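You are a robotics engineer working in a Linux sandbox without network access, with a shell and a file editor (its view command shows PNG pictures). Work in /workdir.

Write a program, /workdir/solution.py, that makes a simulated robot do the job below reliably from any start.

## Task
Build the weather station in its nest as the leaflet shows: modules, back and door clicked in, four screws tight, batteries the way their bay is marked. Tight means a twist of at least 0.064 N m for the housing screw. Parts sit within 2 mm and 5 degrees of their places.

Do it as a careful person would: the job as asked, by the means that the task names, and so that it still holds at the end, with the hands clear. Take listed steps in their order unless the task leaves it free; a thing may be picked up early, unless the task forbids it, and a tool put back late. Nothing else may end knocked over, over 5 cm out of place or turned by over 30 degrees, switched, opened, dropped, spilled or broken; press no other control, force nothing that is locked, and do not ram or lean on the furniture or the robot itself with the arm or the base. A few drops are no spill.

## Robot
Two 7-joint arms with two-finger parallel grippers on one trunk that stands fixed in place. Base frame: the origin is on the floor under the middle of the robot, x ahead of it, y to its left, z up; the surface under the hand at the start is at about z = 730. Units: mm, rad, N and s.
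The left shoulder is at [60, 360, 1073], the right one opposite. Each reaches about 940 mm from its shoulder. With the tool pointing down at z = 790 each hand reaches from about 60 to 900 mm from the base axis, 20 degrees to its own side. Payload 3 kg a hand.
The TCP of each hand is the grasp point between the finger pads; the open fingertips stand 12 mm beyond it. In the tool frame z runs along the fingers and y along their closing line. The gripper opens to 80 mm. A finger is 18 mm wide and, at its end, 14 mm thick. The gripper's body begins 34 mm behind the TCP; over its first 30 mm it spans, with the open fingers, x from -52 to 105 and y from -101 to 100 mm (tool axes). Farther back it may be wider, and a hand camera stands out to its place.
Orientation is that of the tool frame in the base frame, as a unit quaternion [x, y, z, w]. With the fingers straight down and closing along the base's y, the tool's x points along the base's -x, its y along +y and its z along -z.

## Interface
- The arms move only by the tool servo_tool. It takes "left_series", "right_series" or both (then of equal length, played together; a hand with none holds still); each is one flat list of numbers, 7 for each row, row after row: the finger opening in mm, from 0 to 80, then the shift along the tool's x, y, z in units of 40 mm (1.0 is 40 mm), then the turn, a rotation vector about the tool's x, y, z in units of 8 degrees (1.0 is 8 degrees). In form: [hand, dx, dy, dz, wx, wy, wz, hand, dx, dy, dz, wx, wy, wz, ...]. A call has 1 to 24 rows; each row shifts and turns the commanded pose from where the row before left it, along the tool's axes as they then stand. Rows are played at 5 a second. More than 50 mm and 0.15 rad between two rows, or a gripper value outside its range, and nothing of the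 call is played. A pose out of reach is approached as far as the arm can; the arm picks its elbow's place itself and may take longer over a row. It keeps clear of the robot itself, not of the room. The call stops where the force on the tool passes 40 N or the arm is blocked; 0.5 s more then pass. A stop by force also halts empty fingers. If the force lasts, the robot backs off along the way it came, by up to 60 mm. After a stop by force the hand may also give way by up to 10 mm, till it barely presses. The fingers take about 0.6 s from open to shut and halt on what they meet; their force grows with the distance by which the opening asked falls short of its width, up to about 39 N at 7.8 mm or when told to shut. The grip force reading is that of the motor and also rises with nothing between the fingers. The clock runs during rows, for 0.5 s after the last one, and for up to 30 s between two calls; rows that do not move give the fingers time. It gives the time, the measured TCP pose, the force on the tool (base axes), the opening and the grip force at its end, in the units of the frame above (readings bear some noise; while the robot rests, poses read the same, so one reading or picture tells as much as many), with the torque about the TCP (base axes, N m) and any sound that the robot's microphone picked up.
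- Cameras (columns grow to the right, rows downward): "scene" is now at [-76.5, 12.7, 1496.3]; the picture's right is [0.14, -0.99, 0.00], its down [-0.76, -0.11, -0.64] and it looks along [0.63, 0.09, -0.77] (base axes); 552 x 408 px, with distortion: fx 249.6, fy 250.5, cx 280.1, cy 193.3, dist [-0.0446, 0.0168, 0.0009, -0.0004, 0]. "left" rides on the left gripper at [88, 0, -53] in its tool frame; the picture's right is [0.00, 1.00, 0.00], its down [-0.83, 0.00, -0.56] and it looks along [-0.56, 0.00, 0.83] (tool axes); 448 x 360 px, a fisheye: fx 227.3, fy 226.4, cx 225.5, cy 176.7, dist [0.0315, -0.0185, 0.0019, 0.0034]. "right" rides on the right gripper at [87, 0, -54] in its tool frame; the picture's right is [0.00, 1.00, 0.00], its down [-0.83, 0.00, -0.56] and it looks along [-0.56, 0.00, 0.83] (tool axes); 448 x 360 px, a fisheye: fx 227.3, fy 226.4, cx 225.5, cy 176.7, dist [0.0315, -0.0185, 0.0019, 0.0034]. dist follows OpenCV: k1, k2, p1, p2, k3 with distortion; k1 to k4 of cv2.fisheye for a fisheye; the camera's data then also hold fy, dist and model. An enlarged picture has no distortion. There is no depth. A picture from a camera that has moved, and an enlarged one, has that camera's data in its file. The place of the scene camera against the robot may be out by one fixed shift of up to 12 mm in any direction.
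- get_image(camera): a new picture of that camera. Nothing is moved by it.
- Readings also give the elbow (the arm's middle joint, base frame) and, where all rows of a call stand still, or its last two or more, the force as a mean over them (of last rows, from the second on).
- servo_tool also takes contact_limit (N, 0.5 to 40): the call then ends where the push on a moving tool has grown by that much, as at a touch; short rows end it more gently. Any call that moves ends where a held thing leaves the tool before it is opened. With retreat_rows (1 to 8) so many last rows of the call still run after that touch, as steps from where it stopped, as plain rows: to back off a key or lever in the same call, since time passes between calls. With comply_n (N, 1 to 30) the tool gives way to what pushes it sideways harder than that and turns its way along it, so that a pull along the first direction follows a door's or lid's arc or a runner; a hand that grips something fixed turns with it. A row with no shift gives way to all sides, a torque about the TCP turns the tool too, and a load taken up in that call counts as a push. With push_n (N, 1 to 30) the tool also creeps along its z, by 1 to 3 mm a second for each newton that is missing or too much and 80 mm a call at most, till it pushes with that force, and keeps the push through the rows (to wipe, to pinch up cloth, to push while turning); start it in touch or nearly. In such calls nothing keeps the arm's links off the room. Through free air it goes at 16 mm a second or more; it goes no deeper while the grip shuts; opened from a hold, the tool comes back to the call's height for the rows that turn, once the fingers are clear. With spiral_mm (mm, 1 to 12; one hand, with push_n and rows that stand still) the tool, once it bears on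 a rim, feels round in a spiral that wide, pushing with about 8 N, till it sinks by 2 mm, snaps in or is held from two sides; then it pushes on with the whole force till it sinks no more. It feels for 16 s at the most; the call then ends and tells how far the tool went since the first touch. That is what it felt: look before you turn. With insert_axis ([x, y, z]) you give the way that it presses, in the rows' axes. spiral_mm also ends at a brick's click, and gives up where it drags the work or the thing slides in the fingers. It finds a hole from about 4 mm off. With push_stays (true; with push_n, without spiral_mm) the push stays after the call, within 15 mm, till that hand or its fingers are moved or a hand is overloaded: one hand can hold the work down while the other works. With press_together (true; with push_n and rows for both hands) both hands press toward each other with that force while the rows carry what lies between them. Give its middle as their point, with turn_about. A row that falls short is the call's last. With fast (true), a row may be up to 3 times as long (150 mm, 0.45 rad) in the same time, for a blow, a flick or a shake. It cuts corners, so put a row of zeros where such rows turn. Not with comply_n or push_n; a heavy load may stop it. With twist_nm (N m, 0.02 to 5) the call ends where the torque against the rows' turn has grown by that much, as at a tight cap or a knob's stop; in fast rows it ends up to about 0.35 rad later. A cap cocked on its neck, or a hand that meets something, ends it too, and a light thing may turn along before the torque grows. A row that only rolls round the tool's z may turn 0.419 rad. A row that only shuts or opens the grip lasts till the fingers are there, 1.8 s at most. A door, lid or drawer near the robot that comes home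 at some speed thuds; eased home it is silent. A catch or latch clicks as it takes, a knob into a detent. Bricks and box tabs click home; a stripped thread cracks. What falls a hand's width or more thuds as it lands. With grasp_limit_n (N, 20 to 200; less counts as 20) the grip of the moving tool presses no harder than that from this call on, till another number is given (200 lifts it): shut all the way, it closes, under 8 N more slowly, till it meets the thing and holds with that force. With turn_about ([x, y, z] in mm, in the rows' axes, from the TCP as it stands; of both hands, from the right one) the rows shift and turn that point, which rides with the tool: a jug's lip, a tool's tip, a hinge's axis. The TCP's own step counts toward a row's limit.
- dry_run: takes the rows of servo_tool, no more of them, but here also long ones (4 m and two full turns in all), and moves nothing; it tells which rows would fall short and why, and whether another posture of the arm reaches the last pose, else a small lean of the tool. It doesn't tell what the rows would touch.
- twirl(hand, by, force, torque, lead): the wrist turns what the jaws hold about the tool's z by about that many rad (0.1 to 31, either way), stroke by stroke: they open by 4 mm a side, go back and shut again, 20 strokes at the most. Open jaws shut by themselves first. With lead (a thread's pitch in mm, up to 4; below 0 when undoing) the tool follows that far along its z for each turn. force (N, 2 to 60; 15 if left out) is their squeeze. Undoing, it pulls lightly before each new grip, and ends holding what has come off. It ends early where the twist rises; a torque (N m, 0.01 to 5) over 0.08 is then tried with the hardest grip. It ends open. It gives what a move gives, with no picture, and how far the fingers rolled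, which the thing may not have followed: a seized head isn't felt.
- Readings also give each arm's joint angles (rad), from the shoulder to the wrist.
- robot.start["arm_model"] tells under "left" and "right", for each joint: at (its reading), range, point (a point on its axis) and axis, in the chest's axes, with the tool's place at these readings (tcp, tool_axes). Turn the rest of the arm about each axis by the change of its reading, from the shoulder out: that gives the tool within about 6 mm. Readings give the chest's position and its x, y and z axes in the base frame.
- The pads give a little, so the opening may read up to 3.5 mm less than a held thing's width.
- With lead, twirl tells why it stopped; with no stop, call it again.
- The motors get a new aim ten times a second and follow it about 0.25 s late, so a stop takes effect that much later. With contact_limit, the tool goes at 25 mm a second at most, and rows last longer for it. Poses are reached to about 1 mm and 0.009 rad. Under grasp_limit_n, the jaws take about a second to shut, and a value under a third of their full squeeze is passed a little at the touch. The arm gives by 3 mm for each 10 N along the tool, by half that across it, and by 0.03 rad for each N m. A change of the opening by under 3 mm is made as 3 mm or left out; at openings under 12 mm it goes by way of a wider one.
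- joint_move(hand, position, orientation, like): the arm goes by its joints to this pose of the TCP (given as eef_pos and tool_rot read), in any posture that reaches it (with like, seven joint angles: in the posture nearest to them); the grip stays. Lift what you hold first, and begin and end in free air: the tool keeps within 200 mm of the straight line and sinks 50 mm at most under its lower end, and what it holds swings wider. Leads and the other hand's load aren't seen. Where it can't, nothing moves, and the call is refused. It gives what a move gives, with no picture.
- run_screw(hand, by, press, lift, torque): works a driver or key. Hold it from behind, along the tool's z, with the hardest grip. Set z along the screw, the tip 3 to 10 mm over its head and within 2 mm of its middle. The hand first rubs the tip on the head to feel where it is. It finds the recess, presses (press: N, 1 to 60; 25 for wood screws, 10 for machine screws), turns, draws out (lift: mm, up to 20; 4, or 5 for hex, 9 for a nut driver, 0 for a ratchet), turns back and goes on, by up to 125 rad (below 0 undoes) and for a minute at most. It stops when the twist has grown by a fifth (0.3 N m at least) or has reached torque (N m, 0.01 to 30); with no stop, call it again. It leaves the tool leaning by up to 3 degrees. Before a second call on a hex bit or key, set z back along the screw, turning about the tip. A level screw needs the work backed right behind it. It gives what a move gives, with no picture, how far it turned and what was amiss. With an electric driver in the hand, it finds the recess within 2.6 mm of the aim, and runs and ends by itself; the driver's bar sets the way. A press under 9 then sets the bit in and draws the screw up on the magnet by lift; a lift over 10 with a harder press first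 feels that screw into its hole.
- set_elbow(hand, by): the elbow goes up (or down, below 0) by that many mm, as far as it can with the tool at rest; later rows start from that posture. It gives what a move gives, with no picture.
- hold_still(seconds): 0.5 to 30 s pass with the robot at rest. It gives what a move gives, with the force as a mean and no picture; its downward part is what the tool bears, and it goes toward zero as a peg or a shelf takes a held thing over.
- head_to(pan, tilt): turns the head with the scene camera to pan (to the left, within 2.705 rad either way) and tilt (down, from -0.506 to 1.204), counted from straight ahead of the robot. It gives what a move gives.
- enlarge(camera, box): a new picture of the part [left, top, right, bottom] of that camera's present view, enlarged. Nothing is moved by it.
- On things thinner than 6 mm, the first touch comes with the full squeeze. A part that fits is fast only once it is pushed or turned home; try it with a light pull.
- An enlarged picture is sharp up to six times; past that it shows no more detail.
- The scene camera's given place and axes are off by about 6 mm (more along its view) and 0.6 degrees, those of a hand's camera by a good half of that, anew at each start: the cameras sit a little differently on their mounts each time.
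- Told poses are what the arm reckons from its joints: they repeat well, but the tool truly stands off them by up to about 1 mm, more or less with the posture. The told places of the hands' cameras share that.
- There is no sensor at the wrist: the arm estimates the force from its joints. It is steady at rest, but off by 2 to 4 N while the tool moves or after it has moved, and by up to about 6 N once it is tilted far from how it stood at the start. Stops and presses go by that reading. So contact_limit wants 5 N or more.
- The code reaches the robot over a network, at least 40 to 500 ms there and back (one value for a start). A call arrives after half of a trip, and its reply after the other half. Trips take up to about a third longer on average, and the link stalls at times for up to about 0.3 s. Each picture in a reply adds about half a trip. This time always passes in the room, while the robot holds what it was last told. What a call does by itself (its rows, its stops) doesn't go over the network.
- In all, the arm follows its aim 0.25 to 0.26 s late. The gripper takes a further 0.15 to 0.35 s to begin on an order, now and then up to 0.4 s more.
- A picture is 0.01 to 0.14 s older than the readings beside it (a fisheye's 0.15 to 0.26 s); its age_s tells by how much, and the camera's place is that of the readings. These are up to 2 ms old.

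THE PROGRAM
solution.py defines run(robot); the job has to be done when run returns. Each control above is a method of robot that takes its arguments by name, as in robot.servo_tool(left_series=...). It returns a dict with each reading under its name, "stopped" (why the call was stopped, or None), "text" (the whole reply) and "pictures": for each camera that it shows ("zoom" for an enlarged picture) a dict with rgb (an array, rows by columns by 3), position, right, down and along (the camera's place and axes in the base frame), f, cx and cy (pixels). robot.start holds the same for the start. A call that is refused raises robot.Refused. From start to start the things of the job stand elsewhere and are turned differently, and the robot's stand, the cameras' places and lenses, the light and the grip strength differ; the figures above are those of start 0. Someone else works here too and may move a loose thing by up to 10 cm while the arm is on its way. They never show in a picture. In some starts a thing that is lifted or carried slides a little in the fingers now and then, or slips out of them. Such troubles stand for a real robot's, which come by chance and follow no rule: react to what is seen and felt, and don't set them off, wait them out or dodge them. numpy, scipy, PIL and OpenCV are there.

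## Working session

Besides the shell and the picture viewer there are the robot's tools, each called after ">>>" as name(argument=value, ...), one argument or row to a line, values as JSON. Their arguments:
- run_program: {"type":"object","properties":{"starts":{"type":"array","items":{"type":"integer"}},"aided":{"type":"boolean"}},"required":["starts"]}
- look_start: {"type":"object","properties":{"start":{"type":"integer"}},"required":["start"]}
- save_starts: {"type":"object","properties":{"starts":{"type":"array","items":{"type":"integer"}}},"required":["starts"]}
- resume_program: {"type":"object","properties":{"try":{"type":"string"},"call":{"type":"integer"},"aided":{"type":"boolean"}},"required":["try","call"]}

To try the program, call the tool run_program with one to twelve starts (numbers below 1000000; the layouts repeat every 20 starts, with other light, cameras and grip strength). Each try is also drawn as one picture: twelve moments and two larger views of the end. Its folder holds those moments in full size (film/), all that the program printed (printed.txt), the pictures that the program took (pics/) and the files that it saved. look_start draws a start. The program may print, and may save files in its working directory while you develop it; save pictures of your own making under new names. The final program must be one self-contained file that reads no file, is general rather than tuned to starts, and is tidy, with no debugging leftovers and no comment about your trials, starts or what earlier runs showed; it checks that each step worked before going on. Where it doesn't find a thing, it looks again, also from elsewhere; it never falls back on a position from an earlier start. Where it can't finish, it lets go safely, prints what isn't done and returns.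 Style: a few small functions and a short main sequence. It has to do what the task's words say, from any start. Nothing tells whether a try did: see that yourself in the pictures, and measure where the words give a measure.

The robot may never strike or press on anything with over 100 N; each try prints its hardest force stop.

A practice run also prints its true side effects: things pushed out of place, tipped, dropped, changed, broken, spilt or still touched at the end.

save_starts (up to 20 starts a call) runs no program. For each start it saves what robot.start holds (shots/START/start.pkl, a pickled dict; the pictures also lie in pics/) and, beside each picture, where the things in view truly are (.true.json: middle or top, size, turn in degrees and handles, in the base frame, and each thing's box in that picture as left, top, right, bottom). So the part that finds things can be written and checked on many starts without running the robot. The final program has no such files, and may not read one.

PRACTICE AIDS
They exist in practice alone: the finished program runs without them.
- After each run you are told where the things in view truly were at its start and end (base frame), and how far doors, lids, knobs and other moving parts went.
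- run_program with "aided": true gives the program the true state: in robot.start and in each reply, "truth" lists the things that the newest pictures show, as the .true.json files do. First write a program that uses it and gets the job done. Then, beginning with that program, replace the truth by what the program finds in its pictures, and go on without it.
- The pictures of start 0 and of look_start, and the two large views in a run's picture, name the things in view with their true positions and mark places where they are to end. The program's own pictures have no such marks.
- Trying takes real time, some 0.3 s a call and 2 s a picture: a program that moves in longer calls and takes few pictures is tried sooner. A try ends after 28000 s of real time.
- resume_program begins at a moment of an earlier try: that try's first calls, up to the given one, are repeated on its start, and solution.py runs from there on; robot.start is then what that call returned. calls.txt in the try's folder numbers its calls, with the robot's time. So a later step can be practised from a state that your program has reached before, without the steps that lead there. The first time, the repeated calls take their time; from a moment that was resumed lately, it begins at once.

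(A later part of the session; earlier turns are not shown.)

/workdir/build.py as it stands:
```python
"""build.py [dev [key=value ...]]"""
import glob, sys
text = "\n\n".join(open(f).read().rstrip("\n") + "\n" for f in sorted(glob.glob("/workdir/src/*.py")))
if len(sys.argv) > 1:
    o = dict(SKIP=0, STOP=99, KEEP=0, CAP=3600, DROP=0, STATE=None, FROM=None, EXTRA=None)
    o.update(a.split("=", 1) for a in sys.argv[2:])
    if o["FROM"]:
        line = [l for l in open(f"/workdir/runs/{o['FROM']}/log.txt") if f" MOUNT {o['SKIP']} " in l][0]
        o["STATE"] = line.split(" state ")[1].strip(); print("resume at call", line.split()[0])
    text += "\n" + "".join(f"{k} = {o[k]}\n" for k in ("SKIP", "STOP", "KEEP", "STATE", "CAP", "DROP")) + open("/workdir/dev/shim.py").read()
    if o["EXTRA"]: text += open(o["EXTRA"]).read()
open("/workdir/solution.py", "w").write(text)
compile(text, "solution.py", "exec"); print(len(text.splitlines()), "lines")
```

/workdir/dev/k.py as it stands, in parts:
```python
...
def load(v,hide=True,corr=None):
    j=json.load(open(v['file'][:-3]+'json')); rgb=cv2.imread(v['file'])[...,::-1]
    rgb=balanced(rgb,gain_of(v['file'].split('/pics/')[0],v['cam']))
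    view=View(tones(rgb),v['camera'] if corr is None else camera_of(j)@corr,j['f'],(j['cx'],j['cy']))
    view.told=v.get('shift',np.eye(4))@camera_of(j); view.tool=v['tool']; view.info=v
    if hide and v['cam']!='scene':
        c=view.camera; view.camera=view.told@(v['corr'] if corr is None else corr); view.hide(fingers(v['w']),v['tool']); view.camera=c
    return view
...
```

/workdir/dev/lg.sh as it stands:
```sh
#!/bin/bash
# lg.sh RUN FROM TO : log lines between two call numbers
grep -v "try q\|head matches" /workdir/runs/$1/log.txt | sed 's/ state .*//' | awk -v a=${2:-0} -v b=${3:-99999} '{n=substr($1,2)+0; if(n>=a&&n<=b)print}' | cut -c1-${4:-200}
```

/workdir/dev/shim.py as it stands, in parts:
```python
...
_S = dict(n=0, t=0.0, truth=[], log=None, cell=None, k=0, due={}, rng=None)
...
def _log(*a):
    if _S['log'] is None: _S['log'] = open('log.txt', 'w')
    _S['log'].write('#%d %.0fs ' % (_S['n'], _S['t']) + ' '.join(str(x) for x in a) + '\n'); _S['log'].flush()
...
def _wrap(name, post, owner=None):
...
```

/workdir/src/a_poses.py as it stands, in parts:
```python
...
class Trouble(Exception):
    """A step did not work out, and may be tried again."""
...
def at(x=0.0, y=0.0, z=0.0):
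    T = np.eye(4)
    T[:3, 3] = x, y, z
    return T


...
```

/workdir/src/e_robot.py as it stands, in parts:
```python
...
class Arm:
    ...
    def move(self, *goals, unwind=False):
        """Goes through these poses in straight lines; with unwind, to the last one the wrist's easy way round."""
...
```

>>> resume_program(
  try="062_start506",
  call=422,
)

```text
start 506: the program ran to its end; ended at 716 s after 189 calls; force stops 0; side effects: none; picture: runs/064_start506/film.png
truly, at the start (base frame, mm): display glass middle [516.0, 250.0, 747.0], turned -90.0 degrees; backlight panel middle [600.0, 250.0, 747.0], turned -90.0 degrees; speaker middle [646.0, -362.0, 745.0], turned 107.0 degrees; main board middle [718.0, -295.0, 752.0], turned -90.0 degrees; key block middle [602.0, -357.0, 749.0], turned -32.0 degrees; radio module middle [784.0, -270.0, 743.0], turned 140.0 degrees; pressure module middle [430.0, -394.0, 744.0], turned 147.0 degrees; station back housing middle [718.0, 255.0, 750.0], turned -90.0 degrees; housing screw middle [518.0, 101.0, 750.0], turned -90.0 degrees; housing screw middle [509.0, -146.0, 741.0], turned 136.0 degrees; housing screw middle [535.0, -136.0, 741.0], turned -154.0 degrees; housing screw middle [507.0, -70.0, 741.0], turned -119.0 degrees; battery door middle [533.0, -260.0, 749.0], turned -90.0 degrees; black and copper battery middle [734.0, -152.0, 745.0], turned -158.0 degrees; black and copper battery middle [577.0, -465.0, 737.0], turned 128.0 degrees; battery cradle middle [523.0, -365.0, 742.0], turned -90.0 degrees
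truly, at the end (base frame, mm): backlight panel middle [618.0, -10.0, 753.0], turned -90.0 degrees; speaker middle [617.0, -121.0, 756.0], turned 59.0 degrees; main board middle [617.0, -27.0, 763.0], turned -90.0 degrees; key block middle [617.0, -26.0, 770.0], turned 90.0 degrees; radio module middle [617.0, -55.0, 766.0], turned -90.0 degrees; pressure module middle [430.0, -394.0, 744.0], turned 147.0 degrees; station back housing middle [718.0, 255.0, 750.0], turned -90.0 degrees; battery door middle [533.0, -260.0, 749.0], turned -90.0 degrees; black and copper battery middle [734.0, -152.0, 745.0], turned -158.0 degrees; black and copper battery middle [577.0, -465.0, 737.0], turned 128.0 degrees; battery cradle middle [523.0, -365.0, 742.0], turned -90.0 degrees; blue plug middle [674.0, -500.0, 736.0], turned 0.0 degrees; cover rest middle [533.0, -260.0, 742.0], turned -90.0 degrees; spacer middle [684.0, 550.0, 743.0], turned -90.0 degrees; glass rest middle [558.0, 250.0, 742.0], turned -90.0 degrees; shield roof middle [695.0, 448.0, 738.0], turned -90.0 degrees
#188 k6 Stopped, because dev stop. Not done: the inner parts and the back; the screws; the batteries and the door; centring it.
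#189 k6 real 224 s, cpu 20 s, sim 716 s
```

```bash
cd /workdir && cat > dev/x_misplace.py <<'EOF'

_slant, _insert, _fasten = slant_in, insert, fasten
def _chance(p):
    return _S['rng'].random() < p
def slant_in(arm, goal):
    _slant(arm, goal)
    if _chance(.5) and not _S.get('hung%d' % _S['k']):
        _S['hung%d' % _S['k']] = True; _log('INJECTED hang'); arm.move(at(*-goal[:3, 2] * 2.5) @ arm.pose)
def insert(arm, goal):
    _insert(arm, goal)
    if arm.load.part is backlight and _chance(.3):
        _log('INJECTED shift'); arm.move(at(0, -4, 0) @ arm.pose)
def fasten(cell, seat):
    if _chance(.08):
        _log('INJECTED trouble'); raise Trouble('injected')
    return _fasten(cell, seat)
_wrap('brush_in', lambda r, arm, goal, tool: _log('  brushed'))
EOF
python3 build.py dev CAP=4200 EXTRA=dev/x_misplace.py
```

```text
1853 lines
```

>>> run_program(
  starts=[512,513,514,515,516,517,518,519,521,524,526,530],
  aided=true,
)

```text
start 512: the program ran to its end; ended at 2779 s after 1855 calls; force stops 0; side effects: none; picture: runs/065_start512/film.png
truly, at the start (base frame, mm): display glass middle [416.0, 300.0, 747.0], turned -90.0 degrees; backlight panel middle [500.0, 300.0, 747.0], turned -90.0 degrees; speaker middle [498.0, -314.0, 745.0], turned 173.0 degrees; main board middle [618.0, -245.0, 752.0], turned -90.0 degrees; key block middle [551.0, -313.0, 749.0], turned 80.0 degrees; radio module middle [469.0, -155.0, 745.0], turned -98.0 degrees; pressure module middle [657.0, -76.0, 744.0], turned -27.0 degrees; station back housing middle [618.0, 305.0, 750.0], turned -90.0 degrees; housing screw middle [420.0, -45.0, 741.0], turned -8.0 degrees; housing screw middle [418.0, 117.0, 750.0], turned -90.0 degrees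; housing screw middle [429.0, 15.0, 741.0], turned 26.0 degrees; housing screw middle [439.0, -94.0, 741.0], turned 67.0 degrees; battery door middle [433.0, -210.0, 749.0], turned -90.0 degrees; black and copper battery middle [355.0, -372.0, 745.0], turned -173.0 degrees; black and copper battery middle [623.0, -97.0, 745.0], turned 103.0 degrees; battery cradle middle [423.0, -315.0, 742.0], turned -90.0 degrees
truly, at the end (base frame, mm): display glass middle [517.0, 40.0, 750.0], turned -90.0 degrees; backlight panel middle [517.0, 39.0, 753.0], turned -90.0 degrees; speaker middle [516.0, -72.0, 756.0], turned 115.0 degrees; main board middle [517.0, 21.0, 763.0], turned -90.0 degrees; key block middle [517.0, 22.0, 770.0], turned 90.0 degrees; radio module middle [517.0, -7.0, 766.0], turned -90.0 degrees; pressure module middle [517.0, -35.0, 765.0], turned -89.0 degrees; station back housing middle [517.0, 24.0, 768.0], turned -90.0 degrees; housing screw middle [500.0, 131.0, 776.0], turned -118.0 degrees; housing screw middle [545.0, -72.0, 776.0], turned -97.0 degrees; housing screw middle [489.0, -71.0, 776.0], turned 63.0 degrees; housing screw middle [536.0, 130.0, 776.0], turned 125.0 degrees; battery door middle [518.0, 91.0, 781.0], turned -90.0 degrees; black and copper battery middle [508.0, 92.0, 770.0], turned -92.0 degrees; battery cradle middle [423.0, -315.0, 742.0], turned -90.0 degrees; blue plug middle [574.0, -450.0, 736.0], turned 0.0 degrees
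#414 k4 Trying again: injected.
#961 k10 Trying again: injected.
#1558 k15 Trying again: the station is not in the middle of its nest.
#1629 k15 Trying again: the station is not in the middle of its nest.
#1700 k15 Trying again: the station is not in the middle of its nest.
#1771 k15 Trying again: the station is not in the middle of its nest.
#1842 k15 Trying again: the station is not in the middle of its nest.
#1854 k15 The weather station is built.
#1855 k15 real 2925 s, cpu 126 s, sim 2779 s

start 513: the program ran to its end; ended at 1472 s after 947 calls; force stops 0; side effects: none; picture: runs/065_start513/film.png
truly, at the start (base frame, mm): display glass middle [466.0, 400.0, 747.0], turned -90.0 degrees; backlight panel middle [550.0, 400.0, 747.0], turned -90.0 degrees; speaker middle [564.0, -251.0, 745.0], turned 79.0 degrees; main board middle [668.0, -145.0, 752.0], turned -90.0 degrees; key block middle [547.0, -175.0, 749.0], turned 135.0 degrees; radio module middle [519.0, -298.0, 742.0], turned 132.0 degrees; pressure module middle [396.0, -207.0, 744.0], turned 173.0 degrees; station back housing middle [668.0, 405.0, 750.0], turned -90.0 degrees; housing screw middle [468.0, 251.0, 750.0], turned -90.0 degrees; housing screw middle [484.0, 103.0, 741.0], turned -123.0 degrees; housing screw middle [477.0, 59.0, 741.0], turned -79.0 degrees; housing screw middle [468.0, 149.0, 750.0], turned -90.0 degrees; battery door middle [483.0, -110.0, 749.0], turned -90.0 degrees; black and copper battery middle [415.0, -147.0, 745.0], turned 102.0 degrees; black and copper battery middle [594.0, -126.0, 745.0], turned 161.0 degrees; cover rest middle [483.0, -110.0, 742.0], turned -90.0 degrees
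truly, at the end (base frame, mm): display glass middle [568.0, 139.0, 750.0], turned -90.0 degrees; backlight panel middle [568.0, 137.0, 756.0], turned -90.0 degrees; speaker middle [564.0, -251.0, 745.0], turned 79.0 degrees; main board middle [668.0, -145.0, 752.0], turned -90.0 degrees; key block middle [547.0, -175.0, 749.0], turned 135.0 degrees; radio module middle [519.0, -298.0, 742.0], turned 132.0 degrees; pressure module middle [396.0, -207.0, 744.0], turned 173.0 degrees; station back housing middle [668.0, 405.0, 750.0], turned -90.0 degrees; battery door middle [483.0, -110.0, 749.0], turned -90.0 degrees; black and copper battery middle [415.0, -147.0, 745.0], turned 102.0 degrees; black and copper battery middle [594.0, -126.0, 745.0], turned 161.0 degrees; glass rest middle [508.0, 400.0, 742.0], turned -90.0 degrees; shield roof middle [645.0, 598.0, 738.0], turned -90.0 degrees; blue plug middle [624.0, -350.0, 736.0], turned 0.0 degrees; spacer middle [634.0, 700.0, 743.0], turned -90.0 degrees; red plug middle [663.0, -378.0, 736.0], turned 0.0 degrees
#231 k1 Trying again: the backlight is not fast in its seat.
#267 k1 Trying again: the fingers have no room at the backlight.
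#302 k1 Trying again: the fingers have no room at the backlight.
#337 k1 Trying again: the fingers have no room at the backlight.
#395 k1 Trying again: the fingers have no room at the backlight.
#430 k1 Trying again: the fingers have no room at the backlight.
#466 k1 Trying again: the fingers have no room at the backlight.
#524 k1 Trying again: the fingers have no room at the backlight.
#559 k1 Trying again: the fingers have no room at the backlight.
#594 k1 Trying again: the fingers have no room at the backlight.
#652 k1 Trying again: the fingers have no room at the backlight.
#688 k1 Trying again: the fingers have no room at the backlight.
#723 k1 Trying again: the fingers have no room at the backlight.
#781 k1 Trying again: the fingers have no room at the backlight.
#816 k1 Trying again: the fingers have no room at the backlight.
#851 k1 Trying again: the fingers have no room at the backlight.
#910 k1 Trying again: the fingers have no room at the backlight.
#945 k1 Trying again: the fingers have no room at the backlight.
#945 k1 Stopped, because it went wrong again and again. Not done: the inner parts and the back; the screws; the batteries and the door; centring it.
#947 k1 real 1506 s, cpu 205 s, sim 1472 s

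start 514: the program ran to its end; ended at 1292 s after 949 calls; force stops 0; side effects: none; picture: runs/065_start514/film.png
truly, at the start (base frame, mm): display glass middle [466.0, 300.0, 747.0], turned -90.0 degrees; backlight panel middle [550.0, 300.0, 747.0], turned -90.0 degrees; speaker middle [573.0, -335.0, 745.0], turned -90.0 degrees; main board middle [668.0, -245.0, 752.0], turned -90.0 degrees; key block middle [573.0, -275.0, 749.0], turned -90.0 degrees; radio module middle [471.0, -149.0, 745.0], turned -119.0 degrees; pressure module middle [403.0, -221.0, 744.0], turned -116.0 degrees; station back housing middle [668.0, 305.0, 750.0], turned -90.0 degrees; housing screw middle [468.0, 151.0, 750.0], turned -90.0 degrees; housing screw middle [491.0, 94.0, 741.0], turned 144.0 degrees; housing screw middle [460.0, -3.0, 741.0], turned -171.0 degrees; housing screw middle [468.0, 49.0, 750.0], turned -90.0 degrees; battery door middle [483.0, -210.0, 749.0], turned -90.0 degrees; black and copper battery middle [370.0, -275.0, 745.0], turned 85.0 degrees; black and copper battery middle [403.0, -361.0, 745.0], turned -13.0 degrees; battery cradle middle [473.0, -315.0, 742.0], turned -90.0 degrees
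truly, at the end (base frame, mm): display glass middle [568.0, 40.0, 750.0], turned -90.0 degrees; backlight panel middle [568.0, 37.0, 756.0], turned -90.0 degrees; speaker middle [573.0, -335.0, 745.0], turned -90.0 degrees; main board middle [668.0, -245.0, 752.0], turned -90.0 degrees; key block middle [573.0, -275.0, 749.0], turned -90.0 degrees; radio module middle [471.0, -149.0, 745.0], turned -119.0 degrees; pressure module middle [403.0, -221.0, 744.0], turned -116.0 degrees; station back housing middle [668.0, 305.0, 750.0], turned -90.0 degrees; housing screw middle [468.0, 151.0, 750.0], turned -90.0 degrees; housing screw middle [491.0, 94.0, 741.0], turned 144.0 degrees; housing screw middle [460.0, -3.0, 741.0], turned -171.0 degrees; housing screw middle [468.0, 49.0, 750.0], turned -90.0 degrees; battery door middle [483.0, -210.0, 749.0], turned -90.0 degrees; black and copper battery middle [370.0, -275.0, 745.0], turned 85.0 degrees; black and copper battery middle [403.0, -361.0, 745.0], turned -13.0 degrees; battery cradle middle [473.0, -315.0, 742.0], turned -90.0 degrees
#231 k1 Trying again: the backlight is not fast in its seat.
#267 k1 Trying again: the fingers have no room at the backlight.
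#302 k1 Trying again: the fingers have no room at the backlight.
#337 k1 Trying again: the fingers have no room at the backlight.
#395 k1 Trying again: the fingers have no room at the backlight.
#430 k1 Trying again: the fingers have no room at the backlight.
#466 k1 Trying again: the fingers have no room at the backlight.
#524 k1 Trying again: the fingers have no room at the backlight.
#559 k1 Trying again: the fingers have no room at the backlight.
#594 k1 Trying again: the fingers have no room at the backlight.
#654 k1 Trying again: the fingers have no room at the backlight.
#690 k1 Trying again: the fingers have no room at the backlight.
#725 k1 Trying again: the fingers have no room at the backlight.
#783 k1 Trying again: the fingers have no room at the backlight.
#818 k1 Trying again: the fingers have no room at the backlight.
#853 k1 Trying again: the fingers have no room at the backlight.
#912 k1 Trying again: the fingers have no room at the backlight.
#947 k1 Trying again: the fingers have no room at the backlight.
#947 k1 Stopped, because it went wrong again and again. Not done: the inner parts and the back; the screws; the batteries and the door; centring it.
#949 k1 real 1393 s, cpu 194 s, sim 1292 s

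start 515: the program ran to its end; ended at 2689 s after 1477 calls; force stops 0; side effects: none; picture: runs/065_start515/film.png
truly, at the start (base frame, mm): display glass middle [566.0, 300.0, 747.0], turned -90.0 degrees; backlight panel middle [650.0, 300.0, 747.0], turned -90.0 degrees; speaker middle [673.0, -335.0, 745.0], turned -90.0 degrees; main board middle [768.0, -245.0, 752.0], turned -90.0 degrees; key block middle [636.0, -296.0, 749.0], turned 171.0 degrees; radio module middle [607.0, -375.0, 745.0], turned 125.0 degrees; pressure module middle [499.0, -188.0, 744.0], turned -148.0 degrees; station back housing middle [794.0, 277.0, 750.0], turned -91.0 degrees; battery door middle [583.0, -210.0, 749.0], turned -90.0 degrees; black and copper battery middle [694.0, -181.0, 745.0], turned 5.0 degrees; black and copper battery middle [657.0, -416.0, 737.0], turned -23.0 degrees; battery cradle middle [573.0, -315.0, 742.0], turned -90.0 degrees; cover rest middle [583.0, -210.0, 742.0], turned -90.0 degrees; screw rack middle [568.0, 100.0, 743.0], turned 0.0 degrees; glass rest middle [608.0, 300.0, 742.0], turned -90.0 degrees; cross screwdriver middle [518.0, -60.0, 753.0], turned -90.0 degrees
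truly, at the end (base frame, mm): display glass middle [668.0, 39.0, 750.0], turned -90.0 degrees; backlight panel middle [668.0, 39.0, 753.0], turned -90.0 degrees; speaker middle [668.0, -73.0, 756.0], turned -104.0 degrees; main board middle [668.0, 22.0, 763.0], turned -90.0 degrees; key block middle [667.0, 22.0, 770.0], turned -90.0 degrees; radio module middle [668.0, -6.0, 766.0], turned -91.0 degrees; pressure module middle [668.0, -34.0, 765.0], turned -90.0 degrees; station back housing middle [668.0, 24.0, 768.0], turned -90.0 degrees; housing screw middle [686.0, 130.0, 776.0], turned -121.0 degrees; housing screw middle [650.0, 130.0, 776.0], turned -128.0 degrees; battery door middle [668.0, 91.0, 781.0], turned -90.0 degrees; black and copper battery middle [677.0, 91.0, 771.0], turned -90.0 degrees; black and copper battery middle [659.0, 91.0, 770.0], turned -91.0 degrees; battery cradle middle [573.0, -315.0, 742.0], turned -90.0 degrees; glass rest middle [608.0, 300.0, 742.0], turned -90.0 degrees; blue plug middle [724.0, -450.0, 736.0], turned 0.0 degrees
#845 k9 Trying again: injected.
#1476 k15 The weather station is built.
#1477 k15 real 2826 s, cpu 127 s, sim 2688 s

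start 516: the program ran to its end; ended at 2417 s after 1507 calls; force stops 0; side effects: none; picture: runs/065_start516/film.png
truly, at the start (base frame, mm): display glass middle [466.0, 250.0, 747.0], turned -90.0 degrees; backlight panel middle [550.0, 250.0, 747.0], turned -90.0 degrees; speaker middle [597.0, -380.0, 745.0], turned -175.0 degrees; main board middle [668.0, -295.0, 752.0], turned -90.0 degrees; key block middle [573.0, -325.0, 749.0], turned -90.0 degrees; radio module middle [722.0, -115.0, 745.0], turned 0.0 degrees; pressure module middle [673.0, -52.0, 744.0], turned -39.0 degrees; station back housing middle [668.0, 255.0, 750.0], turned -90.0 degrees; housing screw middle [492.0, 92.0, 741.0], turned 128.0 degrees; housing screw middle [483.0, -65.0, 741.0], turned -43.0 degrees; housing screw middle [475.0, -97.0, 741.0], turned 106.0 degrees; housing screw middle [454.0, -70.0, 741.0], turned 161.0 degrees; battery door middle [483.0, -260.0, 749.0], turned -90.0 degrees; black and copper battery middle [621.0, -433.0, 745.0], turned 49.0 degrees; black and copper battery middle [584.0, -236.0, 745.0], turned -55.0 degrees; battery cradle middle [473.0, -365.0, 742.0], turned -90.0 degrees
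truly, at the end (base frame, mm): display glass middle [567.0, -9.0, 750.0], turned -90.0 degrees; backlight panel middle [567.0, -9.0, 753.0], turned -90.0 degrees; speaker middle [568.0, -121.0, 756.0], turned 97.0 degrees; main board middle [567.0, -27.0, 763.0], turned -90.0 degrees; key block middle [567.0, -26.0, 770.0], turned -90.0 degrees; radio module middle [567.0, -55.0, 766.0], turned -90.0 degrees; pressure module middle [567.0, -83.0, 765.0], turned 90.0 degrees; station back housing middle [567.0, -24.0, 768.0], turned -90.0 degrees; housing screw middle [585.0, 82.0, 776.0], turned 74.0 degrees; housing screw middle [549.0, 82.0, 776.0], turned -66.0 degrees; battery door middle [567.0, 43.0, 781.0], turned -90.0 degrees; black and copper battery middle [558.0, 43.0, 770.0], turned -90.0 degrees; black and copper battery middle [576.0, 43.0, 771.0], turned -91.0 degrees; battery cradle middle [473.0, -365.0, 742.0], turned -90.0 degrees; blue plug middle [624.0, -500.0, 736.0], turned 0.0 degrees; spacer middle [634.0, 550.0, 743.0], turned -90.0 degrees
#282 k2 Trying again: injected.
#283 k2 Trying again: injected.
#584 k6 Trying again: injected.
#1506 k15 The weather station is built.
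#1507 k15 real 2682 s, cpu 117 s, sim 2416 s

start 517: the program ran to its end; ended at 1376 s after 949 calls; force stops 0; side effects: none; picture: runs/065_start517/film.png
truly, at the start (base frame, mm): display glass middle [516.0, 400.0, 747.0], turned -90.0 degrees; backlight panel middle [600.0, 400.0, 747.0], turned -90.0 degrees; speaker middle [623.0, -235.0, 745.0], turned -90.0 degrees; main board middle [718.0, -145.0, 752.0], turned -90.0 degrees; key block middle [603.0, -191.0, 749.0], turned -126.0 degrees; radio module middle [724.0, 158.0, 745.0], turned 54.0 degrees; pressure module middle [547.0, -29.0, 744.0], turned -121.0 degrees; station back housing middle [718.0, 405.0, 750.0], turned -90.0 degrees; housing screw middle [516.0, 54.0, 741.0], turned -67.0 degrees; housing screw middle [544.0, 207.0, 741.0], turned -92.0 degrees; housing screw middle [518.0, 183.0, 750.0], turned -90.0 degrees; housing screw middle [538.0, 59.0, 741.0], turned 81.0 degrees; battery door middle [533.0, -110.0, 749.0], turned -90.0 degrees; black and copper battery middle [466.0, -246.0, 745.0], turned 132.0 degrees; black and copper battery middle [465.0, -142.0, 745.0], turned 109.0 degrees; battery cradle middle [523.0, -215.0, 742.0], turned -90.0 degrees
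truly, at the end (base frame, mm): display glass middle [619.0, 140.0, 750.0], turned -90.0 degrees; backlight panel middle [618.0, 136.0, 756.0], turned -90.0 degrees; speaker middle [623.0, -235.0, 745.0], turned -90.0 degrees; main board middle [718.0, -145.0, 752.0], turned -90.0 degrees; key block middle [603.0, -191.0, 749.0], turned -126.0 degrees; radio module middle [724.0, 158.0, 745.0], turned 54.0 degrees; pressure module middle [547.0, -29.0, 744.0], turned -121.0 degrees; station back housing middle [718.0, 405.0, 750.0], turned -90.0 degrees; battery door middle [533.0, -110.0, 749.0], turned -90.0 degrees; black and copper battery middle [466.0, -246.0, 745.0], turned 132.0 degrees; black and copper battery middle [465.0, -142.0, 745.0], turned 109.0 degrees; glass rest middle [558.0, 400.0, 742.0], turned -90.0 degrees; shield roof middle [695.0, 598.0, 738.0], turned -90.0 degrees; battery cradle middle [523.0, -215.0, 742.0], turned -90.0 degrees; blue plug middle [674.0, -350.0, 736.0], turned 0.0 degrees; screw rack middle [518.0, 200.0, 743.0], turned 0.0 degrees
#231 k1 Trying again: the backlight is not fast in its seat.
#267 k1 Trying again: the fingers have no room at the backlight.
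#302 k1 Trying again: the fingers have no room at the backlight.
#337 k1 Trying again: the fingers have no room at the backlight.
#395 k1 Trying again: the fingers have no room at the backlight.
#430 k1 Trying again: the fingers have no room at the backlight.
#466 k1 Trying again: the fingers have no room at the backlight.
#524 k1 Trying again: the fingers have no room at the backlight.
#559 k1 Trying again: the fingers have no room at the backlight.
#594 k1 Trying again: the fingers have no room at the backlight.
#653 k1 Trying again: the fingers have no room at the backlight.
#689 k1 Trying again: the fingers have no room at the backlight.
#724 k1 Trying again: the fingers have no room at the backlight.
#783 k1 Trying again: the fingers have no room at the backlight.
#818 k1 Trying again: the fingers have no room at the backlight.
#853 k1 Trying again: the fingers have no room at the backlight.
#912 k1 Trying again: the fingers have no room at the backlight.
#947 k1 Trying again: the fingers have no room at the backlight.
#947 k1 Stopped, because it went wrong again and again. Not done: the inner parts and the back; the screws; the batteries and the door; centring it.
#949 k1 real 1473 s, cpu 208 s, sim 1376 s

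start 518: the program ran to its end; ended at 1791 s after 1109 calls; force stops 0; side effects: none; picture: runs/065_start518/film.png
truly, at the start (base frame, mm): display glass middle [566.0, 400.0, 747.0], turned -90.0 degrees; backlight panel middle [650.0, 400.0, 747.0], turned -90.0 degrees; speaker middle [664.0, -239.0, 745.0], turned 85.0 degrees; main board middle [768.0, -145.0, 752.0], turned -90.0 degrees; key block middle [673.0, -175.0, 749.0], turned -90.0 degrees; radio module middle [785.0, 50.0, 745.0], turned -94.0 degrees; pressure module middle [702.0, -107.0, 744.0], turned 115.0 degrees; station back housing middle [768.0, 405.0, 750.0], turned -90.0 degrees; battery door middle [583.0, -110.0, 749.0], turned -90.0 degrees; black and copper battery middle [633.0, -315.0, 737.0], turned 164.0 degrees; black and copper battery middle [558.0, -314.0, 737.0], turned -135.0 degrees; battery cradle middle [573.0, -215.0, 742.0], turned -90.0 degrees; screw rack middle [568.0, 200.0, 743.0], turned 0.0 degrees; cover rest middle [583.0, -110.0, 742.0], turned -90.0 degrees; glass rest middle [608.0, 400.0, 742.0], turned -90.0 degrees; cross screwdriver middle [518.0, 40.0, 753.0], turned -90.0 degrees
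truly, at the end (base frame, mm): display glass middle [646.0, 139.0, 755.0], turned -92.0 degrees; backlight panel middle [650.0, 400.0, 747.0], turned -90.0 degrees; speaker middle [664.0, -239.0, 745.0], turned 85.0 degrees; main board middle [768.0, -145.0, 752.0], turned -90.0 degrees; key block middle [673.0, -175.0, 749.0], turned -90.0 degrees; radio module middle [785.0, 50.0, 745.0], turned -94.0 degrees; pressure module middle [702.0, -107.0, 744.0], turned 115.0 degrees; station back housing middle [768.0, 405.0, 750.0], turned -90.0 degrees; battery door middle [583.0, -110.0, 749.0], turned -90.0 degrees; black and copper battery middle [633.0, -315.0, 737.0], turned 164.0 degrees; black and copper battery middle [558.0, -314.0, 737.0], turned -135.0 degrees; glass rest middle [608.0, 400.0, 742.0], turned -90.0 degrees; battery cradle middle [573.0, -215.0, 742.0], turned -90.0 degrees; screw rack middle [568.0, 200.0, 743.0], turned 0.0 degrees; shield roof middle [745.0, 598.0, 738.0], turned -90.0 degrees; blue plug middle [724.0, -350.0, 736.0], turned 0.0 degrees
#156 k0 Trying again: the display glass is not fast in its seat.
#190 k0 Trying again: the fingers have no room at the display glass.
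#350 k0 Trying again: the display glass was not gripped.
#1107 k0 Stopped, because no display glass is to be found. Not done: the inner parts and the back; the screws; the batteries and the door; centring it.
#1109 k0 real 2235 s, cpu 642 s, sim 1791 s

start 519: the program ran to its end; ended at 2179 s after 1494 calls; force stops 0; side effects: none; picture: runs/065_start519/film.png
truly, at the start (base frame, mm): display glass middle [516.0, 250.0, 747.0], turned -90.0 degrees; backlight panel middle [600.0, 250.0, 747.0], turned -90.0 degrees; speaker middle [623.0, -385.0, 745.0], turned -90.0 degrees; main board middle [718.0, -295.0, 752.0], turned -90.0 degrees; key block middle [594.0, -324.0, 749.0], turned -148.0 degrees; radio module middle [763.0, 64.0, 745.0], turned -79.0 degrees; pressure module middle [423.0, -405.0, 744.0], turned 159.0 degrees; station back housing middle [718.0, 255.0, 750.0], turned -90.0 degrees; battery door middle [533.0, -260.0, 749.0], turned -90.0 degrees; black and copper battery middle [743.0, -182.0, 745.0], turned 78.0 degrees; black and copper battery middle [458.0, -279.0, 745.0], turned 31.0 degrees; screw rack middle [518.0, 50.0, 743.0], turned 0.0 degrees; battery cradle middle [523.0, -365.0, 742.0], turned -90.0 degrees; cross screwdriver middle [468.0, -110.0, 753.0], turned -90.0 degrees; cover rest middle [533.0, -260.0, 742.0], turned -90.0 degrees; blue plug middle [674.0, -500.0, 736.0], turned 0.0 degrees
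truly, at the end (base frame, mm): display glass middle [618.0, -11.0, 750.0], turned -90.0 degrees; backlight panel middle [617.0, -11.0, 753.0], turned -90.0 degrees; speaker middle [617.0, -123.0, 756.0], turned 180.0 degrees; main board middle [617.0, -29.0, 763.0], turned -90.0 degrees; key block middle [617.0, -28.0, 770.0], turned -90.0 degrees; radio module middle [617.0, -57.0, 766.0], turned -90.0 degrees; pressure module middle [617.0, -85.0, 765.0], turned -90.0 degrees; station back housing middle [618.0, -26.0, 768.0], turned -90.0 degrees; housing screw middle [636.0, 80.0, 776.0], turned -75.0 degrees; housing screw middle [600.0, 80.0, 776.0], turned -98.0 degrees; battery door middle [618.0, 41.0, 781.0], turned -90.0 degrees; black and copper battery middle [609.0, 41.0, 770.0], turned -90.0 degrees; black and copper battery middle [627.0, 41.0, 771.0], turned -91.0 degrees; battery cradle middle [523.0, -365.0, 742.0], turned -90.0 degrees; blue plug middle [674.0, -500.0, 736.0], turned 0.0 degrees; cover rest middle [533.0, -260.0, 742.0], turned -90.0 degrees
#653 k7 Trying again: injected.
#1111 k12 Trying again: the screwdriver has slid in the fingers.
#1469 k14 Trying again: injected.
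#1493 k15 The weather station is built.
#1494 k15 real 2549 s, cpu 116 s, sim 2179 s

start 521: the program ran to its end; ended at 4202 s after 2394 calls; force stops 0; side effects: none; picture: runs/065_start521/film.png
truly, at the start (base frame, mm): display glass middle [516.0, 350.0, 747.0], turned -90.0 degrees; backlight panel middle [600.0, 350.0, 747.0], turned -90.0 degrees; speaker middle [590.0, -265.0, 745.0], turned 125.0 degrees; main board middle [718.0, -195.0, 752.0], turned -90.0 degrees; key block middle [623.0, -225.0, 749.0], turned -90.0 degrees; radio module middle [516.0, -68.0, 745.0], turned 117.0 degrees; pressure module middle [794.0, -195.0, 737.0], turned 163.0 degrees; station back housing middle [718.0, 355.0, 750.0], turned -90.0 degrees; battery door middle [533.0, -160.0, 749.0], turned -90.0 degrees; black and copper battery middle [603.0, -329.0, 745.0], turned 155.0 degrees; black and copper battery middle [725.0, -62.0, 745.0], turned 65.0 degrees; battery cradle middle [523.0, -265.0, 742.0], turned -90.0 degrees; cover rest middle [533.0, -160.0, 742.0], turned -90.0 degrees; screw rack middle [518.0, 150.0, 743.0], turned 0.0 degrees; glass rest middle [558.0, 350.0, 742.0], turned -90.0 degrees; cross screwdriver middle [468.0, -10.0, 753.0], turned -90.0 degrees
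truly, at the end (base frame, mm): display glass middle [617.0, 90.0, 750.0], turned -90.0 degrees; backlight panel middle [617.0, 89.0, 753.0], turned -90.0 degrees; speaker middle [617.0, -22.0, 756.0], turned 60.0 degrees; main board middle [617.0, 71.0, 763.0], turned -90.0 degrees; key block middle [617.0, 72.0, 770.0], turned -90.0 degrees; radio module middle [617.0, 43.0, 766.0], turned -90.0 degrees; pressure module middle [617.0, 15.0, 765.0], turned 90.0 degrees; station back housing middle [617.0, 74.0, 768.0], turned -90.0 degrees; battery door middle [533.0, -160.0, 749.0], turned -90.0 degrees; black and copper battery middle [608.0, 141.0, 770.0], turned -89.0 degrees; black and copper battery middle [622.0, 145.0, 778.0], turned -78.0 degrees; glass rest middle [558.0, 350.0, 742.0], turned -90.0 degrees; battery cradle middle [523.0, -265.0, 742.0], turned -90.0 degrees; shield roof middle [695.0, 548.0, 738.0], turned -90.0 degrees; blue plug middle [674.0, -400.0, 736.0], turned 0.0 degrees; spacer middle [684.0, 650.0, 743.0], turned -90.0 degrees
#213 k1 Trying again: the left hand was stopped: stopped in row 2 (left hand): the held thing left the tool; the commanded pose is now the measured one.
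#226 k1 Trying again: the backlight is not fast in its seat.
#806 k7 Trying again: the back is not fast in its seat.
#1658 k13 Trying again: the battery is not fast in its seat.
#1686 k13 Trying again: the fingers have no room at the battery.
#1714 k13 Trying again: the fingers have no room at the battery.
#1742 k13 Trying again: the fingers have no room at the battery.
#1902 k13 Trying again: the fingers have no room at the battery.
#1930 k13 Trying again: the fingers have no room at the battery.
#1961 k13 Trying again: the fingers have no room at the battery.
#2071 k13 Trying again: the fingers have no room at the battery.
#2096 k13 Trying again: the fingers have no room at the battery.
#2188 k13 Trying again: the fingers have no room at the battery.
#2242 k13 Trying again: the fingers have no room at the battery.
#2265 k13 Trying again: the fingers have no room at the battery.
#2359 k13 Trying again: the fingers have no room at the battery.
#2395 k13 dev cap
#2395 k13 real 4286 s, cpu 407 s, sim 4202 s

start 524: the program ran to its end; ended at 2684 s after 1843 calls; force stops 0; side effects: none; picture: runs/065_start524/film.png
truly, at the start (base frame, mm): display glass middle [566.0, 250.0, 747.0], turned -90.0 degrees; backlight panel middle [650.0, 250.0, 747.0], turned -90.0 degrees; speaker middle [673.0, -385.0, 745.0], turned -90.0 degrees; main board middle [768.0, -295.0, 752.0], turned -90.0 degrees; key block middle [644.0, -337.0, 749.0], turned -179.0 degrees; radio module middle [799.0, -1.0, 745.0], turned -24.0 degrees; pressure module middle [781.0, -404.0, 744.0], turned 37.0 degrees; station back housing middle [768.0, 255.0, 750.0], turned -90.0 degrees; housing screw middle [556.0, -32.0, 741.0], turned -139.0 degrees; housing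 screw middle [554.0, -55.0, 741.0], turned 147.0 degrees; battery door middle [583.0, -260.0, 749.0], turned -90.0 degrees; black and copper battery middle [706.0, -259.0, 745.0], turned 107.0 degrees; black and copper battery middle [584.0, -423.0, 745.0], turned 148.0 degrees; battery cradle middle [573.0, -365.0, 742.0], turned -90.0 degrees; cover rest middle [583.0, -260.0, 742.0], turned -90.0 degrees; screw rack middle [568.0, 50.0, 743.0], turned 0.0 degrees
truly, at the end (base frame, mm): display glass middle [668.0, -9.0, 750.0], turned -91.0 degrees; backlight panel middle [668.0, -9.0, 753.0], turned -91.0 degrees; speaker middle [667.0, -121.0, 756.0], turned -174.0 degrees; main board middle [667.0, -27.0, 763.0], turned -90.0 degrees; key block middle [667.0, -26.0, 770.0], turned -90.0 degrees; radio module middle [667.0, -55.0, 766.0], turned -91.0 degrees; pressure module middle [667.0, -83.0, 765.0], turned 0.0 degrees; station back housing middle [668.0, -24.0, 768.0], turned -90.0 degrees; housing screw middle [686.0, 81.0, 776.0], turned -82.0 degrees; housing screw middle [650.0, 82.0, 776.0], turned 110.0 degrees; battery door middle [668.0, 43.0, 781.0], turned -90.0 degrees; black and copper battery middle [677.0, 43.0, 770.0], turned -91.0 degrees; black and copper battery middle [659.0, 43.0, 770.0], turned -90.0 degrees; battery cradle middle [573.0, -365.0, 742.0], turned -90.0 degrees; cover rest middle [583.0, -260.0, 742.0], turned -90.0 degrees; blue plug middle [724.0, -500.0, 736.0], turned 0.0 degrees
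#282 k2 Trying again: injected.
#283 k2 Trying again: injected.
#597 k6 Trying again: injected.
#915 k10 Trying again: the fingers have no room at the screw.
#941 k10 Trying again: the fingers have no room at the screw.
#967 k10 Trying again: the fingers have no room at the screw.
#992 k10 Trying again: the fingers have no room at the screw.
#1019 k10 Trying again: the fingers have no room at the screw.
#1048 k10 Trying again: the fingers have no room at the screw.
#1074 k10 Trying again: the fingers have no room at the screw.
#1228 k11 Trying again: the fingers have no room at the screw.
#1724 k13 Trying again: injected.
#1842 k15 The weather station is built.
#1843 k15 real 2941 s, cpu 148 s, sim 2684 s

start 526: the program ran to its end; ended at 4091 s after 2906 calls; force stops 1, the hardest at 40 N; side effects: none; picture: runs/065_start526/film.png
truly, at the start (base frame, mm): display glass middle [516.0, 250.0, 747.0], turned -90.0 degrees; backlight panel middle [600.0, 250.0, 747.0], turned -90.0 degrees; speaker middle [646.0, -362.0, 745.0], turned 107.0 degrees; main board middle [718.0, -295.0, 752.0], turned -90.0 degrees; key block middle [602.0, -357.0, 749.0], turned -32.0 degrees; radio module middle [785.0, -270.0, 743.0], turned 140.0 degrees; pressure module middle [430.0, -394.0, 744.0], turned 147.0 degrees; station back housing middle [718.0, 255.0, 750.0], turned -90.0 degrees; housing screw middle [509.0, -146.0, 741.0], turned 136.0 degrees; housing screw middle [535.0, -136.0, 741.0], turned -154.0 degrees; housing screw middle [507.0, -70.0, 741.0], turned -119.0 degrees; battery door middle [533.0, -260.0, 749.0], turned -90.0 degrees; black and copper battery middle [734.0, -152.0, 745.0], turned -158.0 degrees; black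 and copper battery middle [577.0, -465.0, 737.0], turned 128.0 degrees; battery cradle middle [523.0, -365.0, 742.0], turned -90.0 degrees; screw rack middle [518.0, 50.0, 743.0], turned 0.0 degrees
truly, at the end (base frame, mm): display glass middle [619.0, -8.0, 750.0], turned -91.0 degrees; backlight panel middle [619.0, -8.0, 753.0], turned -91.0 degrees; speaker middle [618.0, -120.0, 756.0], turned 49.0 degrees; main board middle [618.0, -26.0, 763.0], turned -91.0 degrees; key block middle [618.0, -25.0, 770.0], turned 89.0 degrees; radio module middle [618.0, -54.0, 766.0], turned -91.0 degrees; pressure module middle [618.0, -82.0, 765.0], turned -91.0 degrees; station back housing middle [618.0, -24.0, 768.0], turned -90.0 degrees; housing screw middle [646.0, -120.0, 776.0], turned 109.0 degrees; housing screw middle [601.0, 82.0, 776.0], turned 129.0 degrees; housing screw middle [590.0, -120.0, 776.0], turned 95.0 degrees; battery door middle [533.0, -260.0, 749.0], turned -90.0 degrees; black and copper battery middle [609.0, 46.0, 778.0], turned -88.0 degrees; black and copper battery middle [469.0, 154.0, 745.0], turned -72.0 degrees; battery cradle middle [523.0, -365.0, 742.0], turned -90.0 degrees; blue plug middle [674.0, -500.0, 736.0], turned 0.0 degrees
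#414 k4 Trying again: injected.
#513 k5 Trying again: injected.
#853 k9 Trying again: the fingers have no room at the screw.
#1413 k12 Trying again: the battery is not fast in its seat.
#1442 k12 Trying again: the fingers have no room at the battery.
#1613 k12 Trying again: the battery does not go in.
#1649 k12 Trying again: the battery is not fast in its seat.
#1784 k12 Trying again: the battery does not go in.
#1820 k12 Trying again: the battery is not fast in its seat.
#1953 k12 Trying again: the battery does not go in.
#1988 k12 Trying again: the battery is not fast in its seat.
#2196 k12 Trying again: the battery has slid in the fingers.
#2210 k12 Trying again: injected.
#2231 k12 Trying again: the battery is not fast in its seat.
#2360 k12 Trying again: the battery does not go in.
#2395 k12 Trying again: the battery is not fast in its seat.
#2525 k12 Trying again: the battery does not go in.
#2560 k12 Trying again: the battery is not fast in its seat.
#2699 k12 Trying again: the left hand was stopped: stopped in row 2 (left hand): the force on the tool passed its limit at 40 N (the readings are from after the stop); the commanded pose is now the measured one.
#2868 k12 Trying again: the battery does not go in.
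#2904 k12 Trying again: the battery is not fast in its seat.
#2904 k12 Stopped, because it went wrong again and again. Not done: the batteries and the door; centring it.
#2906 k12 real 4953 s, cpu 196 s, sim 4091 s

start 530: the program ran to its end; ended at 1616 s after 950 calls; force stops 0; side effects: none; picture: runs/065_start530/film.png
truly, at the start (base frame, mm): display glass middle [516.0, 200.0, 747.0], turned -90.0 degrees; backlight panel middle [600.0, 200.0, 747.0], turned -90.0 degrees; speaker middle [638.0, -421.0, 745.0], turned 41.0 degrees; main board middle [718.0, -345.0, 752.0], turned -90.0 degrees; key block middle [623.0, -375.0, 749.0], turned -90.0 degrees; radio module middle [640.0, -478.0, 745.0], turned 89.0 degrees; pressure module middle [735.0, -178.0, 744.0], turned -56.0 degrees; station back housing middle [718.0, 205.0, 750.0], turned -90.0 degrees; housing screw middle [518.0, 51.0, 750.0], turned -90.0 degrees; housing screw middle [529.0, -196.0, 741.0], turned -114.0 degrees; housing screw middle [518.0, -17.0, 750.0], turned -90.0 degrees; housing screw middle [539.0, -103.0, 741.0], turned -126.0 degrees; battery door middle [533.0, -310.0, 749.0], turned -90.0 degrees; black and copper battery middle [455.0, -294.0, 745.0], turned 8.0 degrees; black and copper battery middle [583.0, -474.0, 745.0], turned 163.0 degrees; station front housing middle [618.0, -75.0, 761.0], turned -90.0 degrees
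truly, at the end (base frame, mm): display glass middle [619.0, -61.0, 750.0], turned -90.0 degrees; backlight panel middle [618.0, -64.0, 756.0], turned -90.0 degrees; speaker middle [638.0, -421.0, 745.0], turned 41.0 degrees; main board middle [718.0, -345.0, 752.0], turned -90.0 degrees; key block middle [623.0, -375.0, 749.0], turned -90.0 degrees; radio module middle [640.0, -478.0, 745.0], turned 89.0 degrees; pressure module middle [735.0, -178.0, 744.0], turned -56.0 degrees; station back housing middle [718.0, 205.0, 750.0], turned -90.0 degrees; housing screw middle [518.0, 51.0, 750.0], turned -90.0 degrees; housing screw middle [528.0, -196.0, 741.0], turned -169.0 degrees; housing screw middle [518.0, -17.0, 750.0], turned -90.0 degrees; housing screw middle [539.0, -103.0, 741.0], turned -71.0 degrees; battery door middle [533.0, -310.0, 749.0], turned -90.0 degrees; black and copper battery middle [455.0, -294.0, 745.0], turned 8.0 degrees; black and copper battery middle [583.0, -474.0, 745.0], turned 163.0 degrees; battery cradle middle [523.0, -415.0, 742.0], turned -90.0 degrees
#231 k1 Trying again: the backlight is not fast in its seat.
#266 k1 Trying again: the fingers have no room at the backlight.
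#301 k1 Trying again: the fingers have no room at the backlight.
#336 k1 Trying again: the fingers have no room at the backlight.
#395 k1 Trying again: the fingers have no room at the backlight.
#430 k1 Trying again: the fingers have no room at the backlight.
#465 k1 Trying again: the fingers have no room at the backlight.
#525 k1 Trying again: the fingers have no room at the backlight.
#560 k1 Trying again: the fingers have no room at the backlight.
#595 k1 Trying again: the fingers have no room at the backlight.
#655 k1 Trying again: the fingers have no room at the backlight.
#690 k1 Trying again: the fingers have no room at the backlight.
#725 k1 Trying again: the fingers have no room at the backlight.
#784 k1 Trying again: the fingers have no room at the backlight.
#819 k1 Trying again: the fingers have no room at the backlight.
#854 k1 Trying again: the fingers have no room at the backlight.
#913 k1 Trying again: the fingers have no room at the backlight.
#948 k1 Trying again: the fingers have no room at the backlight.
#948 k1 Stopped, because it went wrong again and again. Not done: the inner parts and the back; the screws; the batteries and the door; centring it.
#950 k1 real 1648 s, cpu 244 s, sim 1616 s
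```

```bash
cd /workdir; dev/lg.sh 065_start518 100 200 175; echo; for r in 512 515 516 519 521 524 526; do echo == $r; grep -A9 "INJECTED hang" runs/065_start$r/log.txt | grep -E "INJ|lower|NOT FAST|snap" | cut -c1-125 | awk '{printf "%s\n",$0}' ; done
```

```text
#103 125s   identify left GLASS s0.39 q0.97 [566.2 399.2 745.7] lean[-0.1  0.3] yaw-0.1 TRUE d=[ 0.2 -0.8  0.2] yaw-90.0 tilt0
#111 135s   fit locate FRONT q0.80 moved [0.  0.1 0. ] [-0.1 -0.   0. ] [667.8 124.2 745. ] lean[-0.1  0.1] yaw-0.0 TRUE d=[-0.2 -0.8  1.5] yaw-90.0 tilt0
#111 135s  TAKE display glass fit left pitch 0 placer left twist 49 stretch 433 open 53 cost 0.6 crowd 0.00
#120 144s   fit take GLASS q0.87 moved [ 0.1 -0.1  0.4] [-0.1 -0.9  0. ] [566.2 399.  746.1] lean[-0.3 -0.5] yaw-0.1 TRUE d=[ 0.2 -1.   0.6] yaw-90.0 tilt0
#132 157s   lower left left 0.1 err [-0.  -0.4  0.1] [ 0.   0.3 -0. ] [566.2 393.9 758.7] lean[0.  0.3] yaw-90 F [0.8, -1.9, 0.0]
#133 159s   gripped left display glass fit w 42.2 slip [0.4 0.  0.2] [-0. -0.  0.]
#135 160s   fit check_load GLASS q0.89 moved [0.  0.1 0.5] [-0.   0.2 -0.2]
#135 160s     slip [0.4 0.1 0.6] [-0.   0.2 -0.2] w 42.2 TRUE d=[ 0.3 -1.8 -0.2] yaw-90.0 tilt0
#137 163s   fit check_load GLASS q0.68 moved [-0.1  0.1  0.8] [-0.  -1.4 -0.3]
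#137 163s     slip [0.3 0.2 0.8] [-0.  -1.4 -0.3] w 41.9 TRUE d=[-0.8  1.6  0.6] yaw-75.0 tilt1
#145 171s   lower left left 1.1 err [-0.1 -0.7  1.1] [ 0.1 -0.  -0. ] [667.6 133.2 771.5] lean[1.4 0.1] yaw-90 F [-0.4, 0.8, 3.8]
#156 182s   fit check_seated GLASS q0.73 moved [-0.2 -2.4  5.1] [-3.  -0.1  0.3] [667.6 136.7 753.6] lean[-3.  0.] yaw0.3 TRUE d=[-0.4 -0.2  0.1] yaw-90.0 tilt3
#156 182s NOT FAST
#156 182s PRINT Trying again: the display glass is not fast in its seat.
#156 182s MOUNT 0 display glass
#158 186s   hand matches 0.13[646.  30.] 0.12[638.  52.] 0.12[642.  41.] 0.11[625. 161.]
#166 201s   identify left GLASS s1.00 q0.82 [667.7 136.5 752.6] lean[-3.6 -0.8] yaw0.1 TRUE d=[-0.3 -0.4 -0.9] yaw-90.0 tilt3
#168 206s  TAKE display glass fit left pitch 0 placer left twist 24 stretch 570 open 53 cost 12.1 crowd 0.70
#177 217s   fit take GLASS q0.61 moved [-0.3  0.   1. ] [0.6 0.7 0.2] [667.4 136.6 753.6] lean[-3.  -0.1] yaw0.3 TRUE d=[-0.6 -0.3  0.1] yaw-90.0 tilt3
#190 230s   lower left left 4.6 err [ 0.7 -0.2  4.9] [-0.1  0.1 -0.1] [668.1 131.7 771.3] lean[-0.1  0.1] yaw-90 F [0.7, -0.5, 6.2]
#190 230s PRINT Trying again: the fingers have no room at the display glass.
#191 231s MOUNT 0 display glass
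#193 235s   hand matches 0.14[642.  38.] 0.13[649.  24.] 0.12[638.  53.] 0.12[660. 213.]

== 512
== 515
== 516
== 519
== 521
#1632 2906s INJECTED hang
#1644 2922s   lower left left 2.0 err [0.2 2.1 0.5] [ 0.  -0.2 -0.1] [625.9 172.6 799.2] lean[ 0.  -0.2] yaw-90 F [1.7, 1.0, 
#1650 2932s   lower left left 10.5 err [-0.  -0.7 10.7] [-0.2 -0.2  0.1] [624.  138.8 800.5] lean[-0.2 -0. ] yaw0 F [0.7, -0.
== 524
== 526
#1389 2117s INJECTED hang
#1400 2129s   lower right left 0.9 err [-0.8  0.9  0.3] [-0.  -0.3 -0.3] [607.8  74.7 799.2] lean[-0.  -0.3] yaw90 F [0.5, 1.
#1405 2136s   lower right left 11.2 err [-0.  -0.2 11.2] [-0.1 -0.  -0.2] [610.6  42.5 801. ] lean[0.  0.1] yaw-0 F [0.4, -0.
```

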